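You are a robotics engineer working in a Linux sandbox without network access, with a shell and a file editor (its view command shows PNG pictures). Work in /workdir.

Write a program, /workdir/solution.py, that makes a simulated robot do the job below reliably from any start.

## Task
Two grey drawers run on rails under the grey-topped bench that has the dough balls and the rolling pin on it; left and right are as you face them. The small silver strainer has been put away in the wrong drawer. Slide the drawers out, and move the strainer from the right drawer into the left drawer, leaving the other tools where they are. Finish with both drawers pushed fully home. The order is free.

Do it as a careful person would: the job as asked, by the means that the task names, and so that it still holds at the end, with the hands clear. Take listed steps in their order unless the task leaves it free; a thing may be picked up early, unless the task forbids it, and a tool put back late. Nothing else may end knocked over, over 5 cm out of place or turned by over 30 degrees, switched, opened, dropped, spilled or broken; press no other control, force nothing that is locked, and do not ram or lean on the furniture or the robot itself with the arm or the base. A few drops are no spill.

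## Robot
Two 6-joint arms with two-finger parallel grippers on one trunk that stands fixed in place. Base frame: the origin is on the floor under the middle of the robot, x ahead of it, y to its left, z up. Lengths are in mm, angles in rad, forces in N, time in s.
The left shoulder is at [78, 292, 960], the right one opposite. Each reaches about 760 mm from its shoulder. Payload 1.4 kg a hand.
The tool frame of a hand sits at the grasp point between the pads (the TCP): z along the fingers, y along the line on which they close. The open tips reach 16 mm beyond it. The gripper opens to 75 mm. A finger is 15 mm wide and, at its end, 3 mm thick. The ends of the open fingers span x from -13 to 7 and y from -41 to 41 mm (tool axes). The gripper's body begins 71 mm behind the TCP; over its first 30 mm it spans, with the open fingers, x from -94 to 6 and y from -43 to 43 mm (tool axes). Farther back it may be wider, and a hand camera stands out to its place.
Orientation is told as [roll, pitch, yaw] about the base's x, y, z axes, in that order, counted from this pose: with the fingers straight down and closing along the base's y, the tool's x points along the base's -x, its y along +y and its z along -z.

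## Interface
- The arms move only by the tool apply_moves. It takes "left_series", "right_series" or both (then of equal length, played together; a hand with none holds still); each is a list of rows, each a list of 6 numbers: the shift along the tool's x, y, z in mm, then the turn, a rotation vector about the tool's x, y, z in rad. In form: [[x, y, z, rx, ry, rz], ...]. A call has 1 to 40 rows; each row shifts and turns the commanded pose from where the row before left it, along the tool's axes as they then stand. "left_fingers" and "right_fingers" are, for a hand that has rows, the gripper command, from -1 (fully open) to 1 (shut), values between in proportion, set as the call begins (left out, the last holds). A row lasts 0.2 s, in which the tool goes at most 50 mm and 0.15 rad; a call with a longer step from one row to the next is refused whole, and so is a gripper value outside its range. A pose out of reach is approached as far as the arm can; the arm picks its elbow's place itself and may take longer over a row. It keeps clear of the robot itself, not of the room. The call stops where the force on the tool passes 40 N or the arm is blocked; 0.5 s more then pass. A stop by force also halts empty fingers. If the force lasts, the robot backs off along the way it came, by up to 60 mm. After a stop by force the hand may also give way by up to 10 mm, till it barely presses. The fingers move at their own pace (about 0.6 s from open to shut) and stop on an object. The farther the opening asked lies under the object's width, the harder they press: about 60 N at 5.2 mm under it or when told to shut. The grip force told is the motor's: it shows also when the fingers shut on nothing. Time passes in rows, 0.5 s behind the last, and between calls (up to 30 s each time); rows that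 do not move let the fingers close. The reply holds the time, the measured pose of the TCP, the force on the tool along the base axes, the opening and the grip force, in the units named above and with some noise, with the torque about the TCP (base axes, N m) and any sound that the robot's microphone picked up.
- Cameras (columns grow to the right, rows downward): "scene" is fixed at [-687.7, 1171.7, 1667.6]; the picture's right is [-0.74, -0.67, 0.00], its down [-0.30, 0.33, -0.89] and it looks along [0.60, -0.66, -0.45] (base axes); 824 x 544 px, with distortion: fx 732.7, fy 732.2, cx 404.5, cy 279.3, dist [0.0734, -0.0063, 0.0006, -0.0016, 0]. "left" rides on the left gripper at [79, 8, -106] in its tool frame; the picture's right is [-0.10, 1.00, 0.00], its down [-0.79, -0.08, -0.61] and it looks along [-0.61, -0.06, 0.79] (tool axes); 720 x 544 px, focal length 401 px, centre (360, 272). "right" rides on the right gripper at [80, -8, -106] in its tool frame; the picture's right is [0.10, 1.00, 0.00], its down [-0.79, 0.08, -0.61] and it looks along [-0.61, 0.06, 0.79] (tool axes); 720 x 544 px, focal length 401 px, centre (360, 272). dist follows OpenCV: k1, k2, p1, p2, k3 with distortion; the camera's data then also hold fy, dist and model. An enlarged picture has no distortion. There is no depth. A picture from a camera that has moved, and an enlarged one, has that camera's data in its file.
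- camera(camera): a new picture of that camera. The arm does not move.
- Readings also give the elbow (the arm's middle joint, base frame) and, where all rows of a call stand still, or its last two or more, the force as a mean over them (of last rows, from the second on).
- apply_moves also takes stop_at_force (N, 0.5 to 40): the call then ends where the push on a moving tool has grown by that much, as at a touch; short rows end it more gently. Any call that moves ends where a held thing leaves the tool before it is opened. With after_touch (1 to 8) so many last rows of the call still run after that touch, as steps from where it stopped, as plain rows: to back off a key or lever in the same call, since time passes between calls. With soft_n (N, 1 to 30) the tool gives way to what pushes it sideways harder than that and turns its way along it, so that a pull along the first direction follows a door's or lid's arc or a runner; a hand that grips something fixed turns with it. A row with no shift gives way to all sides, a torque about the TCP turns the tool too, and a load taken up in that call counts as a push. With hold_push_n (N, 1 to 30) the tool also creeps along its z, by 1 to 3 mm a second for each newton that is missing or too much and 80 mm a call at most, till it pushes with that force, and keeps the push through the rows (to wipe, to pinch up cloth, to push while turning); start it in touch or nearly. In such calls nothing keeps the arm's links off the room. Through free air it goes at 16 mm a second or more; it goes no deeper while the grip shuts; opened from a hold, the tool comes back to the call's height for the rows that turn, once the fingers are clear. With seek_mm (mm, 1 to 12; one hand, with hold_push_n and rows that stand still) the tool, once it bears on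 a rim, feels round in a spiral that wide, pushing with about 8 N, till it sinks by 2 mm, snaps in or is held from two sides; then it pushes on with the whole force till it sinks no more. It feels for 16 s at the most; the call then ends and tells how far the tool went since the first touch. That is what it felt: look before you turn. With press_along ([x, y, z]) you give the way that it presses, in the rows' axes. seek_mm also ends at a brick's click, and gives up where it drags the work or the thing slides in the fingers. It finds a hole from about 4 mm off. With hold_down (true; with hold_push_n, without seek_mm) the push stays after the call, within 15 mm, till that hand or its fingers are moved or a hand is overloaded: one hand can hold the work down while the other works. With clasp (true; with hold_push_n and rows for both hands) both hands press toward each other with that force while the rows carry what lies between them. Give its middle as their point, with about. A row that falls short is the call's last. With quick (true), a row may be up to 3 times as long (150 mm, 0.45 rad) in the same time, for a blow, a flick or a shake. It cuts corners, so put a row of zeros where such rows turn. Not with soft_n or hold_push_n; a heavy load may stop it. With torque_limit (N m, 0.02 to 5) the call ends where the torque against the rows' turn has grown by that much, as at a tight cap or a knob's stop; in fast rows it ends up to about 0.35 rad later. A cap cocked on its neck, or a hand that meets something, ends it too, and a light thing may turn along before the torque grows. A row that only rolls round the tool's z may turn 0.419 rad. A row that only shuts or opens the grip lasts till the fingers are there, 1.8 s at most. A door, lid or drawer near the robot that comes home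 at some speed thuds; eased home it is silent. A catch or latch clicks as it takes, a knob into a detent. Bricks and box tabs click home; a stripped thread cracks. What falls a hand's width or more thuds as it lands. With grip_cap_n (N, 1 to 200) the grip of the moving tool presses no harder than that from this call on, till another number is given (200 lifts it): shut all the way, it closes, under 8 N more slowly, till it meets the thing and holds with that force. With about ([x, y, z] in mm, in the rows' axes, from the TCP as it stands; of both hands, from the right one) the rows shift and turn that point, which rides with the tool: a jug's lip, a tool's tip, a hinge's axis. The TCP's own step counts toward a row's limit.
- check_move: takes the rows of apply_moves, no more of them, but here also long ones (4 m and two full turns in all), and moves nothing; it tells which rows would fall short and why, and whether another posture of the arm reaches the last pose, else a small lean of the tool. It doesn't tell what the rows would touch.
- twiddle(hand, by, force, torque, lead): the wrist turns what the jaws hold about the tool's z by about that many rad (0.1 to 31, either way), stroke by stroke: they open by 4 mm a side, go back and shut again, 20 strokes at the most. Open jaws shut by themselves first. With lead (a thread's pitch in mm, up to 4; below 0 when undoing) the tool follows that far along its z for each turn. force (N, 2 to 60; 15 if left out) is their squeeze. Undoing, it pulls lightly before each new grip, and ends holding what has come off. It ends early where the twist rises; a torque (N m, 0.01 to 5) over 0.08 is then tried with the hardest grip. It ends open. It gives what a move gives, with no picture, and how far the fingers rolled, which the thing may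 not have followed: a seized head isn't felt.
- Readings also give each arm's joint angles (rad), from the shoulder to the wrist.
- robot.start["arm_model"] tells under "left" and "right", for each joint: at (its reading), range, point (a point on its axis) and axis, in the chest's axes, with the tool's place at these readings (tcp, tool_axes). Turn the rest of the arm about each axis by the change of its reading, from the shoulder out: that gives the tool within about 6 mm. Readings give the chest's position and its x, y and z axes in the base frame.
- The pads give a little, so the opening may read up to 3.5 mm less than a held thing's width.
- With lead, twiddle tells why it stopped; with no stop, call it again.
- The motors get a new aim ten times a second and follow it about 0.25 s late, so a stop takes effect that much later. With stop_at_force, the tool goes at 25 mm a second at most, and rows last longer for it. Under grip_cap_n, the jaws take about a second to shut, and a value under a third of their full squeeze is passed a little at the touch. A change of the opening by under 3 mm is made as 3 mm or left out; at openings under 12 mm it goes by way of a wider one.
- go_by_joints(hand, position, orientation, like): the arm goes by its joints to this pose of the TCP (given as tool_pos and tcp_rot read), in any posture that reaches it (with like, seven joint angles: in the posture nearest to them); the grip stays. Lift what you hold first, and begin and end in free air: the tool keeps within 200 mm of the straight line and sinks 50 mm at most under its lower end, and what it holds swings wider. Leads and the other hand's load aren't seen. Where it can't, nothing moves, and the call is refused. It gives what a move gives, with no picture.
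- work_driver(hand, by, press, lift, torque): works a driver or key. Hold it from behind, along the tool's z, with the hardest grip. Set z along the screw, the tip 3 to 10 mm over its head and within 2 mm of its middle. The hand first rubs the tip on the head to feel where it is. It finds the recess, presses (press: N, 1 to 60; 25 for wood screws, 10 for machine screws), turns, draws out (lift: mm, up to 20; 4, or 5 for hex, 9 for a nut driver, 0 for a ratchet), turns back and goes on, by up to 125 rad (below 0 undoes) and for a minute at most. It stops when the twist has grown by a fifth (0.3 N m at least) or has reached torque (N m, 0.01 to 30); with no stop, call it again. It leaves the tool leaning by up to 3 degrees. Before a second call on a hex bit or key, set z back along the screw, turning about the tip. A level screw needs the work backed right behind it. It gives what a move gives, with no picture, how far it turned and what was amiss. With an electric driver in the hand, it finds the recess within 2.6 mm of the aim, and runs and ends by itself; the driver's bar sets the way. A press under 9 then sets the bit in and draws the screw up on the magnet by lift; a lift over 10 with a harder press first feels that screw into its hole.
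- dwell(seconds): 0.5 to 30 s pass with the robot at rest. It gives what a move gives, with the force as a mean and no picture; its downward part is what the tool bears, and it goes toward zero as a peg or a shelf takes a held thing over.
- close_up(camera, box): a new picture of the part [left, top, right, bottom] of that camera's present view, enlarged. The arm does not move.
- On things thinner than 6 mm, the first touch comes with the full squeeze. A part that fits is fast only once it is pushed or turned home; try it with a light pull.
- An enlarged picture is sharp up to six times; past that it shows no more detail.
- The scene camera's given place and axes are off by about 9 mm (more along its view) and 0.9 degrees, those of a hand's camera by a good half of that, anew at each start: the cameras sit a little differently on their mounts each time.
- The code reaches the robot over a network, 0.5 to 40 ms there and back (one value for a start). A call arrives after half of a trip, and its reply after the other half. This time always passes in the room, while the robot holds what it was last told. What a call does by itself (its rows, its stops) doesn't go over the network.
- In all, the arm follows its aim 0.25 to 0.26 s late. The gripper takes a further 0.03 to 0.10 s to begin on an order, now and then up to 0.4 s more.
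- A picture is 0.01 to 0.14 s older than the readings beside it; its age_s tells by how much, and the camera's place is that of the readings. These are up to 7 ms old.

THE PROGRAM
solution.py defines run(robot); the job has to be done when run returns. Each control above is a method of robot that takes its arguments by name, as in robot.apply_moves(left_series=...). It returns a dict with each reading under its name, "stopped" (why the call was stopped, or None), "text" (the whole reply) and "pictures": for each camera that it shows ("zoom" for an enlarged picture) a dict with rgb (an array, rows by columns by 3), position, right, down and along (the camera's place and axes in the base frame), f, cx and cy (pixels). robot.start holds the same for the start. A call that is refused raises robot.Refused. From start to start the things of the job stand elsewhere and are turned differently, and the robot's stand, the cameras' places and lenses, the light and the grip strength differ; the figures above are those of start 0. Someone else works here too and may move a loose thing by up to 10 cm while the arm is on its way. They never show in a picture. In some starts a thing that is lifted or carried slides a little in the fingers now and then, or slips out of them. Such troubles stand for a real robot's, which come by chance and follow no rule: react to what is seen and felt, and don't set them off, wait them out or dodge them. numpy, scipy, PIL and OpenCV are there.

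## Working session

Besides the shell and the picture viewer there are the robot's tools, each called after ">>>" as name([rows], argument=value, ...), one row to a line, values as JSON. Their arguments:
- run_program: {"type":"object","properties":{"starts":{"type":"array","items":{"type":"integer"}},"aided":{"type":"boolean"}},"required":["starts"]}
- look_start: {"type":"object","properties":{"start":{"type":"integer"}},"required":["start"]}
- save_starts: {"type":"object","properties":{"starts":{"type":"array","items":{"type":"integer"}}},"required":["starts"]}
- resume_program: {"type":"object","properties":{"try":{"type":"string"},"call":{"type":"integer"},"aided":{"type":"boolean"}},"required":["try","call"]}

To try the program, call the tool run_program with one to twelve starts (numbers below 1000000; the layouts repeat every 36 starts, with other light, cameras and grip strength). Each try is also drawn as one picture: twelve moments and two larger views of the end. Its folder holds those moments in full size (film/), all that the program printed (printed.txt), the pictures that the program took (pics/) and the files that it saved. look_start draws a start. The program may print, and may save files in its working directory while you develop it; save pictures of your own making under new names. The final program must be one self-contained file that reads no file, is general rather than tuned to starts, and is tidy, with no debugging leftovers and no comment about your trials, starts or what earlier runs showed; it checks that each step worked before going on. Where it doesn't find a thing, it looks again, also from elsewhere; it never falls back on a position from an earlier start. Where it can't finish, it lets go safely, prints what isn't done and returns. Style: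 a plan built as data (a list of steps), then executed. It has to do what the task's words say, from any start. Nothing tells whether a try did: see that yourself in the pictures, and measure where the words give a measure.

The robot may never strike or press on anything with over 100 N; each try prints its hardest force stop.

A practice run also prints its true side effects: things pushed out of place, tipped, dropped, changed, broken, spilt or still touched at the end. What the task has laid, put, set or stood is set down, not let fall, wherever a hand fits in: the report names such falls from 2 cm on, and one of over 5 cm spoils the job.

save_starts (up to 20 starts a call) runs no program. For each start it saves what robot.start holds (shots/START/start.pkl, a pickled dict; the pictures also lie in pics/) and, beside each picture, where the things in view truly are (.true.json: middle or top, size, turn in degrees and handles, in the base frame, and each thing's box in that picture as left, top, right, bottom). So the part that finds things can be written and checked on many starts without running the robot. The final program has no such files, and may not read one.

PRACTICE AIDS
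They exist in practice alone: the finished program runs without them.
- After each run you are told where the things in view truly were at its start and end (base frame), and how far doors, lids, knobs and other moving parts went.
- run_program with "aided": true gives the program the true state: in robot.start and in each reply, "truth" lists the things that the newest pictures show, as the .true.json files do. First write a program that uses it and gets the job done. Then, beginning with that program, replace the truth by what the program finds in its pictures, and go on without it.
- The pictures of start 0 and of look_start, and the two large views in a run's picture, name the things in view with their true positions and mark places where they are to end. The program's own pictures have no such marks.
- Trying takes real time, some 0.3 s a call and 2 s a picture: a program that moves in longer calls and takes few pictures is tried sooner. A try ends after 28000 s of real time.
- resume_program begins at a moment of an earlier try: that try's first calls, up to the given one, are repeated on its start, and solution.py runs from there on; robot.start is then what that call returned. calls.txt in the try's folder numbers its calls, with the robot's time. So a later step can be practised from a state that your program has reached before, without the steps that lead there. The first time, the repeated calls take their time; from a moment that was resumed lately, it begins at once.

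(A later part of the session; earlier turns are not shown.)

```bash
cd /workdir && ls runs | tail -30 && cut -c1-230 runs/009_start54/log.txt | head -150
```

```text
002_start1
004_start1
005_start37
006_start25
007_start12
007_start2
008_start0
008_start10
008_start12
008_start13
008_start15
008_start16
008_start20
008_start3
008_start4
008_start5
008_start6
008_start8
009_start36
009_start37
009_start38
009_start43
009_start50
009_start54
010_start36
  l 3.3 10 [331.6 250.7 980.5] lag [1.6 0.7 0.5] [ 0.   0.4 -0.3] F [3.8 0.5 2.6] op 74.9 0.1
  l 4.6 4 [331.4 250.2 980.4] lag [1.4 0.2 0.4] [ 0.   0.4 -0.2] F [ 2.4 -0.3  1.1] op 74.9 0.0
  l 6.3 4 [330.3 250.2 979.6] lag [ 0.3  0.2 -0.4] [-0.1  0.3 -0. ] F [1.6 0.2 1.3] op 0.0 43.8
MOUNT [-3.8 -1.9  4.6]
  r 9.8 10 [ 331.  -250.8  980.4] lag [ 1.  -0.8  0.4] [0.1 0.6 0.3] F [4.2 0.3 3.2] op 74.9 0.1
  r 11.1 4 [ 330.9 -250.7  980.4] lag [ 0.9 -0.7  0.4] [0.1 0.6 0.3] F [ 2.8 -0.2  1.2] op 74.9 0.0
  r 12.9 4 [ 329.7 -250.5  980.2] lag [-0.3 -0.5  0.2] [-0.1  0.4  0.1] F [ 1.3 -1.9  0.6] op 0.0 44.2
MOUNT [ 3.4 -5.6 -1.5]
  l 13.8 1 [330.2 250.2 979.4] lag [ 0.2  0.2 -0.6] [-0.1  0.3 -0. ] F [ 2.1 -0.3  1. ] op 0.0 43.3
FIND 5 {'left': 114, 'right': 106, 'rest': 160} 0.89
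  r 15.4 1 [ 329.7 -250.4  980.2] lag [-0.3 -0.4  0.2] [-0.1  0.4  0.1] F [ 1.  -1.3  0.7] op 0.0 43.1
FIND 6 {'left': 121, 'right': 87, 'rest': 180} 0.85
BENCH [673.8 -41.6  -0. ] [0.  0.  0.9]
  l 18.1 8 [-396.9  475.2 1029.4] lag [-0.2 -2.5 -0.6] [-0.2 -0.3  0.2] F [-4.2 -3.1 -4.4] op 0.0 43.3
  r 20.2 8 [-409.  -379.5 1029.5] lag [ 0.6  2.7 -0.5] [ 0.3 -0.4 -0.1] F [-4.   2.7 -4.1] op 0.0 44.4
STROKE right 320.0 ('right', array([90., 35.,  0.]), 320.0) 0.9s
  r 25.8 19 [ -37.3 -182.2  800.7] lag [-2.8 -2.2  2.6] [-0.1  0.2 -0.7] F [-7.5 -2.8  1.2] op 0.0 43.8
  r 27.3 4 [ -36.8 -181.7  801. ] lag [-2.3 -1.7  2.9] [-0.   0.3 -0.4] F [-2.8 -1.6  0.8] op 30.0 0.1
LOOK 7 right good {'left': 7, 'right': 51, 'rest': 20} 0.63 corr [-0.  -1.4  3. ] [-0.9  0.2 -0.8] off [-0.  -0.1  1.1] slides [0.  1.6] [0.0, 0.0] [887.0, -225.0, 720.0] 5.0 0 [696.0, 743.0]
  r 28.8 4 [ -23.8 -180.9  782.1] lag [-2.1 -1.   4.4] [-0.3  0.4 -0.2] F [-0.3 -0.8 -0.8] op 30.0 0.0
  r 29.5 1 [ -21.8 -180.4  777.9] lag [-1.8 -1.1  3.7] [-0.2  0.4 -0.2] F [-8.2 -2.4  2.1] op 30.0 0.0
  settle miss 0.4 sag [ 1.7  0.8 -3.5]
  r 31.1 5 [   0.3 -177.1  751.7] lag [0.1 2.2 6.2] [ 0.1 -0.6 -0.3] F [-9.4 -1.6  2.6] op 30.0 0.0
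  r 31.8 1 [   0.6 -179.1  751.4] lag [1.9 2.5 8. ] [ 0.2 -0.6 -0.4] F [-3.3 -0.6  2. ] op 30.0 0.1
  r 32.5 1 [  -1.  -179.5  748.3] lag [2.  2.9 6.8] [ 0.1 -0.3 -0.4] F [2.8 1.1 1.6] op 30.0 0.1
  settle miss 1.1 sag [-1.5 -2.3 -7.5]
  r 34.0 4 [  -1.7 -179.7  746.9] lag [1.3 2.7 5.4] [-0.3 -0.3  0.1] F [0.6 0.7 1.7] op 10.3 56.7
  r 40.2 28 [-262.4 -173.8  747. ] lag [20.   8.8  5.5] [ 1.6 -3.2  1.2] F [ 9.4 -0.6 -3.9] op 10.3 56.5
  r 42.1 7 [-276.2 -173.5  747. ] lag [20.2  9.1  5.5] [ 1.7 -3.1  1.2] F [ 9.7 -1.1 -2.4] op 10.3 57.3
  r 44.0 7 [-290.4 -173.4  746.8] lag [20.   9.2  5.3] [ 1.7 -3.1  1.1] F [ 9.5 -0.4 -2.2] op 10.3 56.0
  r 46.0 7 [-303.5 -173.7  746. ] lag [20.9  8.9  4.5] [ 1.6 -3.2  1. ] F [ 8.8 -1.5 -0.8] op 10.3 57.2
  r 47.9 7 [-317.8 -173.1  745.7] lag [20.6  9.6  4.2] [ 1.6 -3.2  1. ] F [ 8.6 -2.9 -1.2] op 10.3 56.7
  r 49.6 6 [-327.8 -172.9  745.9] lag [22.   9.7  4.4] [ 1.6 -3.2  0.9] F [12.5 -3.8 -3.9] op 10.3 57.2
  r 50.7 3 [-323.8 -175.1  746.2] lag [6.9 7.3 4.7] [ 1.3 -2.9  0.4] F [-4.6  0.   0.2] op 10.3 56.2
  r 52.2 4 [-328.7 -180.3  742.1] lag [2.1 2.  0.6] [ 0.1 -0.7  0.1] F [-1.5 -0.5  0.5] op 23.9 0.1
  r 54.4 8 [-364.9 -181.9  779.2] lag [ 0.3  1.  -4.1] [-0.1  0.4  0.4] F [ 2.9  0.9 -3. ] op 23.9 0.1
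LOOK 8 right good {'left': 35, 'right': 50, 'rest': 49} 0.69 corr [ 1.8 -9.6 -4.3] [ 0.2  1.4 -0.9] off [-2.   9.5  5.5] slides [  0.5 329. ] [0.0, 320.0] [567.0, -226.0, 720.0] 5.0 3 [694.0, 745.0]
STROKE right 320.0 None 0.1s
STROKE left 320.0 ('left', array([-90.,  45.,   0.]), 320.0) 1.0s
  r 60.2 19 [-408.3 -390.2 1022.2] lag [-0.5  1.5 -2.3] [-0.4  0.1  0.7] F [-4.2  3.2 -3.5] op 23.9 0.1
  l 64.9 20 [-45.1 183.4 794.1] lag [-2.2  3.4  2.6] [0.  0.1 0.8] F [-7.2  4.1  2.8] op 0.0 43.7
  l 67.1 4 [-45.  184.  794.4] lag [-2.2  4.   2.9] [-0.1  0.1  0.9] F [0.4 0.3 0.8] op 30.0 0.0
LOOK 9 left good {'left': 44, 'right': 0, 'rest': 33} 0.65 corr [-4.1  2.   5.1] [ 0.6 -0.1 -0.3] off [ 4.2 -0.5 -9.6] slides [ -0.8 329. ] [0.0, 320.0] [567.0, -226.0, 720.0] 5.0 3 [694.0, 745.0]
  l 68.8 5 [-25.  178.1 778.5] lag [-1.  -1.9  4.7] [-0.4 -0.5  0.2] F [-11.    3.9   3.2] op 30.0 0.0
  l 69.5 1 [-25.3 180.1 774. ] lag [-2.1 -1.5  4. ] [-0.1 -0.2  0.2] F [-5.3  1.1  3.2] op 30.0 0.0
  settle miss 1.3 sag [ 0.8  1.6 -3.8]
  l 71.0 5 [  2.6 180.7 751.3] lag [ 1.  -0.9  6. ] [-0.4 -0.8  0.3] F [-10.7   3.6   2.9] op 30.0 0.1
  l 71.7 1 [  1.8 180.5 750.4] lag [ 1.6 -0.5  7. ] [-0.4 -0.7  0.3] F [ 1.2 -1.1  1. ] op 30.0 0.0
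  l 72.5 1 [  1.7 180.6 750.1] lag [ 2.2 -0.1  7.8] [-0.4 -0.7  0.3] F [-2.5  0.1  1.7] op 30.0 0.0
  settle miss 1.5 sag [-1.4  0.6 -6.7]
  l 74.0 4 [  2.3 180.5 750. ] lag [ 2.8 -0.2  7.7] [-0.3 -0.8  0.5] F [ 0.6 -0.1  1.5] op 11.8 57.0
  l 80.3 29 [-259.9  183.6  749.8] lag [22.4  3.3  7.5] [ 0.2 -3.1  0.3] F [12.8  3.7 -0.8] op 11.8 57.4
  l 82.2 7 [-275.3  184.1  750.1] lag [21.   3.7  7.8] [ 0.5 -3.1  0.6] F [15.3  3.3 -2.6] op 11.8 57.0
  l 84.2 7 [-290.5  184.7  750.1] lag [19.8  4.3  7.8] [ 0.9 -3.2  0.8] F [12.1  3.  -0.2] op 11.8 56.8
  l 86.1 7 [-305.   185.1  750.5] lag [19.3  4.8  8.2] [ 1.2 -3.3  1. ] F [13.   1.9 -2.7] op 11.8 56.1
  l 88.0 7 [-319.3  185.4  750.5] lag [19.   5.1  8.2] [ 1.4 -3.4  1.2] F [13.6  4.7 -0.7] op 11.8 57.1
  l 89.5 5 [-320.4  186.1  750.8] lag [26.1  5.9  8.5] [ 1.5 -3.4  1.2] F [22.9  5.7 -5.1] op 11.8 57.1
  l 91.0 4 [-322.   187.4  750.7] lag [31.6  7.2  8.4] [ 1.7 -3.4  1.2] F [30.4  8.5 -8.3] op 11.8 56.9
  l 92.3 4 [-318.8  185.3  750. ] lag [6.1 4.8 7.7] [ 1.6 -3.1  1.3] F [-0.9  3.   1.1] op 11.8 57.3
  l 93.8 4 [-321.8  182.   745.5] lag [3.2 1.4 3.2] [ 0.6 -1.3  0.6] F [ 1.6  2.1 -2.4] op 23.9 0.2
  l 96.1 9 [-365.7  179.8  779.3] lag [ 0.8 -2.  -1. ] [-0.2  0.1 -0.1] F [ 2.3 -0.7 -2.9] op 23.9 0.1
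LOOK 10 left good {'left': 66, 'right': 10, 'rest': 112} 0.81 corr [ 0.9 -3.8 -0.7] [ 0.8 -1.  -0.9] off [ 3.2  3.3 -8.9] slides [315.7 329. ] [320.0, 320.0] [567.0, -226.0, 720.0] 5.0 3 [694.0, 745.0]
STROKE left 320.0 None 0.1s
  l 101.4 19 [-247.3  178.1  934.3] lag [-0.9 -1.9  2.4] [ 0.2 -0.5 -0.4] F [-8.6  3.3 -3.2] op 23.9 0.0
  l 103.1 4 [-246.8  178.3  934.4] lag [-0.4 -1.7  2.5] [ 0.2 -0.2 -0.1] F [-4.   1.2 -1.7] op 74.9 0.0
LOOK 11 left good {'left': 31, 'right': 0, 'rest': 103} 0.86 corr [ 2.3  3.4 -7.9] [-0.7 -1.3  0.5] off [ 0.9 -0.1 -1. ] slides [319.7 329. ] [320.0, 320.0] [567.0, -226.0, 720.0] 5.0 3 [694.0, 745.0]
  l 105.6 8 [-243.3  268.   933.4] lag [ 1.9 -2.8 -3.2] [0.1 0.  0. ] F [ 1.4 -1.3  0.2] op 74.9 0.0
LOOK 12 left good {'left': 86, 'right': 9, 'rest': 82} 0.68 corr [ 2.4 -1.1 -0.6] [-0.3 -0.1  0.1] off [-1.5  0.9 -0.3] slides [317.8 329. ] [320.0, 320.0] [567.0, -226.0, 720.0] 5.0 3 [694.0, 745.0]
  l 110.7 21 [-150.3  186.1  915.5] lag [-1.1 -2.9  3.6] [ 0.4 -0.7 -0.1] F [-8.9  0.4 -1. ] op 74.9 0.1
LOOK 13 left good {'left': 7, 'right': 0, 'rest': 83} 0.89 corr [-7.7  3.8  2.2] [-0.4 -0.5  0.1] off [ 6.2 -2.8 -2.5] slides [317.8 329. ] [320.0, 320.0] [567.0, -226.0, 720.0] 5.0 3 [694.0, 745.0]
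  l 112.8 6 [-236.2  121.2  948.7] lag [ 1.7 -1.6 -4. ] [-0.1  0.3 -0. ] F [ 7.9 -1.3  1.3] op 74.9 0.0
LOOK 14 left good {'left': 87, 'right': 0, 'rest': 81} 0.82 corr [ 2.9 -1.5 -2.3] [ 0.4  0.7 -0.2] off [ 3.3 -1.4 -0.2] slides [318.3 329. ] [320.0, 320.0] [567.0, -226.0, 720.0] 5.0 3 [694.0, 745.0]
  l 118.3 21 [-401.1  475.2 1031.5] lag [-1.1 -3.9  1.3] [-0.2 -0.2  0.4] F [ 0.  -2.1 -0.5] op 74.9 0.0
  r 121.4 12 [-264.3 -179.5  957.2] lag [-0.9  0.5 -0.6] [-0.3 -0.7  0.2] F [-6.  -2.2 -3.3] op 23.9 0.1
  r 123.1 4 [-264.1 -179.3  957. ] lag [-0.7  0.7 -0.8] [-0.3 -0.4  0.1] F [-2.8 -0.5 -0.7] op 74.9 0.1
LOOK 15 right good {'left': 34, 'right': 77, 'rest': 126} 0.86 corr [-1.4  9.5  4.7] [-3.2 -0.8  0.8] off [-0.5 -0.   0.7] slides [322.3 322.1] [320.0, 320.0] [567.0, -226.0, 720.0] 5.0 3 [694.0, 745.0]
  r 126.0 10 [-242.8 -118.7  953.1] lag [ 0.3 -1.6 -1.7] [-0.2 -0.4  0.1] F [-0.8 -2.1 -1.3] op 74.9 0.0
LOOK 16 right good {'left': 0, 'right': 102, 'rest': 80} 0.77 corr [-2.3 -1.7  1.1] [0.3 0.3 0.3] off [ 1.8  1.7 -0.3] slides [322.3 322.2] [320.0, 320.0] [567.0, -226.0, 720.0] 5.0 3 [694.0, 745.0]
  r 128.9 10 [-194.8 -176.8  929.5] lag [-3.4  3.2 -0.3] [-0.1  0.2 -0.1] F [-8.   0.1 -0.9] op 74.9 0.0
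LOOK 17 right good {'left': 0, 'right': 0, 'rest': 127} 0.86 corr [ 5.6  4.4 -2.9] [-0.2 -0.1 -0.2] off [-3.7 -2.7  2.6] slides [322.3 322.2] [320.0, 320.0] [567.0, -226.0, 720.0] 5.0 3 [694.0, 745.0]
  r 131.1 7 [-254.8 -250.4  928.7] lag [ 0.5  2.5 -5.1] [-0.3  0.4 -0.1] F [-2.3  1.  -1. ] op 74.9 0.2
LOOK 18 right good {'left': 33, 'right': 107, 'rest': 88} 0.89 corr [-2.   1.6  3.6] [-0.9 -1.2  0.3] off [-1.7 -4.3 -1. ] slides [323.3 323.4] [320.0, 320.0] [567.0, -226.0, 720.0] 5.0 3 [694.0, 745.0]
STRAINER [15, 16, 17, 18] [ -62.7 -172.6  729.4] 4 [12.9  0.2 55.8] [-0.4  0.2] 0.59 1.9s
TRANSFER 2.38 right width 3 [ -2.4 -33.    3.2] z [ 6.  0. -8.] out [  0.   0. 112.] to [129.   80.  730.2] 70 in [  0.   0. 112.] 3.1s
  r 140.5 11 [ -66.7 -208.   843. ] lag [-3.3 -2.2 -0.8] [-0.2  0.6  0.2] F [ 1.4  0.4 -0.2] op 74.9 0.0
  r 141.8 4 [ -65.9 -207.8  843.5] lag [-2.5 -2.  -0.3] [-0.2  0.4  0.2] F [-2.  -0.1  0.7] op 74.9 0.0
LOOK 19 right good {'left': 0, 'right': 0, 'rest': 78} 0.66 corr [  2.9  -4.  -10.9] [ 3.4  1.3 -3.3] off [-4.7 -0.4  9.9] slides [323.3 323.4] [320.0, 320.0] [567.0, -226.0, 720.0] 5.0 3 [694.0, 745.0]
  r 143.7 4 [ -60.7 -210.8  834.6] lag [-0.3 -1.   1.7] [-0.1 -0.2 -0.1] F [-2.7 -1.   1.2] op 28.5 0.1
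  r 146.7 12 [ -64.  -204.2  748.1] lag [-0.7  1.6  1.3] [-0.4  0.1 -0. ] F [-2.4  0.8  2.7] op 28.5 0.1
  r 147.4 1 [ -64.  -204.3  748.2] lag [-0.7  1.5  1.4] [-0.4  0.1 -0. ] F [-2.6 -0.2  2.4] op 28.5 0.2
  r 148.1 1 [ -64.7 -204.8  747. ] lag [-1.9  2.1  1.3] [-0.4  0.1 -0.1] F [-2.5 -0.5  2.2] op 28.5 0.0
  r 148.8 1 [ -63.4 -206.   746.2] lag [-1.7  1.8  0.6] [-0.4  0.1 -0.1] F [-4.  -0.1  3. ] op 28.5 0.0
  settle miss 0.7 sag [ 1.6 -1.9 -1.2]
LOOK 20 right BAD {'left': 0, 'right': 0, 'rest': 27} 0.44 corr [0. 0. 0.] [ 0. -0.  0.] off [-4.7 -0.4  9.9] slides [323.3 323.4] [320.0, 320.0] [567.0, -226.0, 720.0] 5.0 3 [694.0, 745.0]
  r 149.7 1 [ -63.4 -206.   746.2] lag [-1.7  1.8  0.6] [-0.4  0.1 -0.1] F [-3.8  0.4  2.3] op 28.5 0.0
  settle miss 0.7 sag [ 1.6 -1.9 -1.2]
  r 150.6 2 [ -63.6 -206.   730.4] lag [-1.9  1.8 -0.2] [-0.5  0.4 -0.2] F [-4.7  0.5  2. ] op 28.5 0.0
  settle miss 1.5 sag [ 1.6 -1.9 -1.2]
LOOK 21 right BAD {'left': 0, 'right': 0, 'rest': 0} 0.00 corr [0. 0. 0.] [-0.  0. -0.] off [-4.7 -0.4  9.9] slides [323.3 323.4] [320.0, 320.0] [567.0, -226.0, 720.0] 5.0 3 [694.0, 745.0]
  r 153.5 4 [ -56.5 -203.1  736.9] lag [5.1 4.8 6.3] [ 0.6 -1.4  0.4] F [-2.4  1.5  2.4] op 3.4 28.4
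LOOK 22 right BAD {'left': 0, 'right': 0, 'rest': 0} 0.00 corr [0. 0. 0.] [ 0. -0.  0.] off [-4.7 -0.4  9.9] slides [323.3 323.4] [320.0, 320.0] [576.0, -224.0, 720.0] 3.0 8 [692.0, 748.0]
  r 157.4 16 [ -65.9 -205.4  828.8] lag [ -4.2   2.3 -13.8] [0.1 1.1 0.1] F [-0.6  0.8 -2.4] op 3.0 25.5
LOOK 23 right good {'left': 0, 'right': 0, 'rest': 90} 0.66 corr [-5.6  4.6 -0.4] [-0.3 -0.4 -0.2] off [ 1.  -4.9 10.3] slides [323.3 323.4] [320.0, 320.0] [566.0, -226.0, 807.0] 2.0 10 [774.0, 839.0]
  r 164.9 33 [-160.1  244.5  847. ] lag [2.6 0.7 3.5] [ 0.4 -0.4 -0.7] F [ 6.2  5.9 -0.3] op 3.0 25.4
  r 165.6 1 [-160.3  244.5  846.5] lag [2.4 0.7 3. ] [ 0.3 -0.3 -0.8] F [0.6 0.9 1.1] op 3.0 25.6
  r 166.3 1 [-164.7  243.   836.1] lag [ 1.3 -1.9 -6. ] [-0.5  0.5 -0.6] F [ 4.6  3.6 -0.2] op 3.0 26.2
  r 167.1 1 [-164.6  244.8  842.3] lag [ 1.1 -2.4 -6.7] [-0.2  0.2 -0.4] F [-9.8 -9.7  0.2] op 3.0 26.1
  r 167.8 1 [-163.1  246.3  848.5] lag [ 2.4 -1.6 -2.4] [ 0.2 -0.1 -0.4] F [-6.8 -7.  -1.6] op 3.0 25.9
  settle miss 4.0 sag [-1.2  2.1  6.2]
LOOK 24 right BAD {'left': 3, 'right': 0, 'rest': 26} 0.27 corr [0. 0. 0.] [0. 0. 0.] off [ 1.  -4.9 10.3] slides [323.3 323.4] [320.0, 320.0] [481.0, 156.0, 819.0] 67.0 14 [780.0, 858.0]
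  r 170.7 11 [-163.2  248.7  790.2] lag [2.2 0.7 6.3] [ 0.3 -0.3 -0.3] F [-0.6 -0.5  1.1] op 3.0 25.5
  r 171.4 1 [-163.2  248.7  790.2] lag [2.2 0.7 6.3] [ 0.3 -0.3 -0.3] F [0. 0. 1.] op 3.0 25.6
  r 172.4 2 [-163.4  249.2  784.9] lag [ 2.9  3.5 11. ] [ 0.8 -0.7 -0.3] F [1.4 1.1 3.1] op 3.0 25.9
  r 173.1 1 [-163.1  250.1  783.2] lag [ 3.9  7.1 15. ] [ 1.6 -1.1  0.1] F [1.7 0.7 2.7] op 3.0 26.0
  r 173.8 1 [-166.8  245.7  771.6] lag [1.2 6.1 7.8] [ 1.2 -0.4  0.3] F [1.8 2.5 1. ] op 3.0 25.8
  settle miss 6.6 sag [ -3.6  -6.2 -13.9]
  r 175.5 6 [-165.6  247.9  743.1] lag [ 2.4  8.3 24.3] [ 1.8 -0.8  0.1] F [-5.7 -5.8  8. ] op 3.4 29.1
  r 176.2 1 [-165.2  247.7  742.7] lag [ 1.8  9.7 26. ] [ 1.8 -0.8  0.1] F [-6.5 -6.2  7. ] op 3.4 29.3
  r 177.0 1 [-164.   248.1  743.1] lag [ 2.4 11.6 26.4] [ 2.  -0.8  0.2] F [-1.3 -1.3  6.4] op 3.4 30.1
  r 177.7 1 [-163.6  248.2  742.8] lag [ 3.  13.5 26.1] [ 2.3 -1.   0.1] F [2.4 2.5 5.2] op 3.8 29.5
  settle miss 10.4 sag [ -2.3 -11.2 -16. ]
LOOK 25 right BAD {'left': 0, 'right': 0, 'rest': 19} 0.35 corr [0. 0. 0.] [-0.  0.  0.] off [ 1.  -4.9 10.3] slides [323.3 323.4] [320.0, 320.0] [478.0, 158.0, 721.0] 68.0 8 [692.0, 751.0]
  r 179.4 4 [-165.1  245.8  733.9] lag [ 1.6 11.1 17.2] [ 1.7 -0.6  0.1] F [-1.6 -0.2  3.5] op 14.4 0.0
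LOOK 26 right BAD {'left': 0, 'right': 0, 'rest': 12} 0.23 corr [0. 0. 0.] [-0.  0. -0.] off [ 1.  -4.9 10.3] slides [323.3 323.4] [320.0, 320.0] [478.0, 151.0, 720.0] 70.0 5 [694.0, 746.0]
  r 183.5 17 [-169.7  234.5  811.7] lag [ -2.8  -0.2 -17. ] [-0.8  0.8  0. ] F [-1.4 -0.7 -2. ] op 14.8 0.1
  r 189.8 26 [-411.6 -373.2 1016.9] lag [-1.1  4.1 -2.8] [ 0.1 -0.7 -0.4] F [-1.5  2.7 -2.2] op 14.8 0.0
  l 194.3 19 [-251.2  204.4  974.1] lag [-1.8 -1.9  1.3] [ 0.4 -0.3 -0.4] F [-5.3 -0.2 -2.4] op 74.9 0.0
LOOK 27 left good {'left': 80, 'right': 0, 'rest': 126} 0.90 corr [0.  1.8 0.7] [-0.4 -0.6  0.3] off [ 3.3 -3.2 -1. ] slides [318.8 323.4] [320.0, 320.0] [477.0, 150.0, 720.0] 70.0 3 [694.0, 745.0]
  l 198.2 15 [-245.5  250.5  911. ] lag [ 0.6 -0.7  3.2] [-0.4 -0.1  0.5] F [ 5.7 -0.5  2.5] op 74.9 0.0
LOOK 28 left good {'left': 77, 'right': 14, 'rest': 77} 0.82 corr [ 0.8 -0.9  1.8] [ 0.6 -0.1 -0.5] off [ 2.5 -2.3 -2.7] slides [321.4 323.4] [320.0, 320.0] [477.0, 150.0, 720.0] 70.0 3 [694.0, 745.0]
  l 202.3 16 [-158.5  187.5  915.3] lag [-1.8 -1.5  3.4] [ 0.4  0.1 -0.3] F [-7.5  0.4 -1.6] op 74.9 0.1
LOOK 29 left good {'left': 9, 'right': 0, 'rest': 80} 0.86 corr [-3.5  0.4 -0.4] [-0.4 -0.5  0.5] off [ 6.  -2.6 -2.3] slides [321.4 323.4] [320.0, 320.0] [477.0, 150.0, 720.0] 70.0 3 [694.0, 745.0]
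STRAINER [27, 28, 29] [-177.8  242.7  730. ] 69 [13.3 -0.9 55.7] [ 0.2 -0.2] 0.68 1.5s
STROKE left 0.0 ('left', array([-90.,  45., -10.]), 0.0) 0.9s
  l 211.5 29 [-362.   188.2  792.8] lag [ 1.2 -2.2  2. ] [-0.4  0.4  0.6] F [-0.1  1.6  4. ] op 74.9 0.1
  l 213.0 4 [-362.2  187.1  793.2] lag [ 1.  -3.3  2.4] [-0.6  0.2  0.2] F [1.4 0.9 2.6] op 30.4 0.1
LOOK 30 left good {'left': 57, 'right': 15, 'rest': 165} 0.76 corr [ 3.4 -7.8  8.2] [ 0.5 -0.6 -1.5] off [  2.5   5.1 -10.6] slides [316.2 323.4] [320.0, 320.0] [477.0, 150.0, 720.0] 70.0 3 [694.0, 745.0]
  l 214.7 5 [-342.1  185.9  775.1] lag [-1.5 -0.2  1.7] [0.3 0.3 0.1] F [-2.9  0.1  3.7] op 30.4 0.1
  l 215.4 1 [-341.4  186.7  773.2] lag [-2.   0.5  1.1] [0.3 0.3 0.3] F [-1.2  0.3  2.3] op 30.4 0.0
  settle miss 1.0 sag [ 1.2  0.2 -1.3]
  l 217.0 5 [-316.1  180.2  749.8] lag [-1.1  0.1  2.1] [0.2 0.2 0.2] F [-1.9  0.7  3.5] op 30.4 0.1
  settle miss 0.8 sag [ 1.2  0.2 -1.3]
  l 218.5 4 [-315.9  179.1  749.6] lag [-0.9 -1.   1.9] [0.  0.3 0.3] F [-2.1 -0.2  1.9] op 11.8 57.2
  l 224.8 29 [-44.2 174.4 749.2] lag [-16.3  -6.    1.5] [-0.3  3.1  1.2] F [-20.4   4.8   8.8] op 11.8 57.0
  l 226.9 8 [-29.9 174.2 749.8] lag [-16.   -6.2   2.1] [-0.3  3.2  1.2] F [-16.4   2.4   7.4] op 11.8 56.4
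  l 229.1 8 [-15.7 174.  750. ] lag [-15.8  -6.4   2.3] [-0.4  3.4  1.3] F [-16.1   1.7   9.2] op 11.8 57.0
  l 231.2 8 [ -1.6 173.5 750.1] lag [-15.7  -6.8   2.4] [-0.3  3.6  1.4] F [-17.    2.9   7.6] op 11.8 56.9
  l 233.3 8 [  5.5 173.7 750.1] lag [-22.6  -6.7   2.4] [-0.   5.8  1.4] F [-22.8   3.7  12.2] op 11.8 57.5 EXTRA ['heard: thud']
  l 235.2 7 [  6.2 173.8 750.5] lag [-35.8  -6.8   2.8] [0.6 9.6 2.1] F [-27.7   4.4  14.2] op 11.8 56.8
  l 236.7 5 [  5.7 173.3 749.1] lag [-3.4 -6.8  1.4] [-1.   1.3  0.8] F [ 2.3 -3.   1.9] op 11.8 57.1
```

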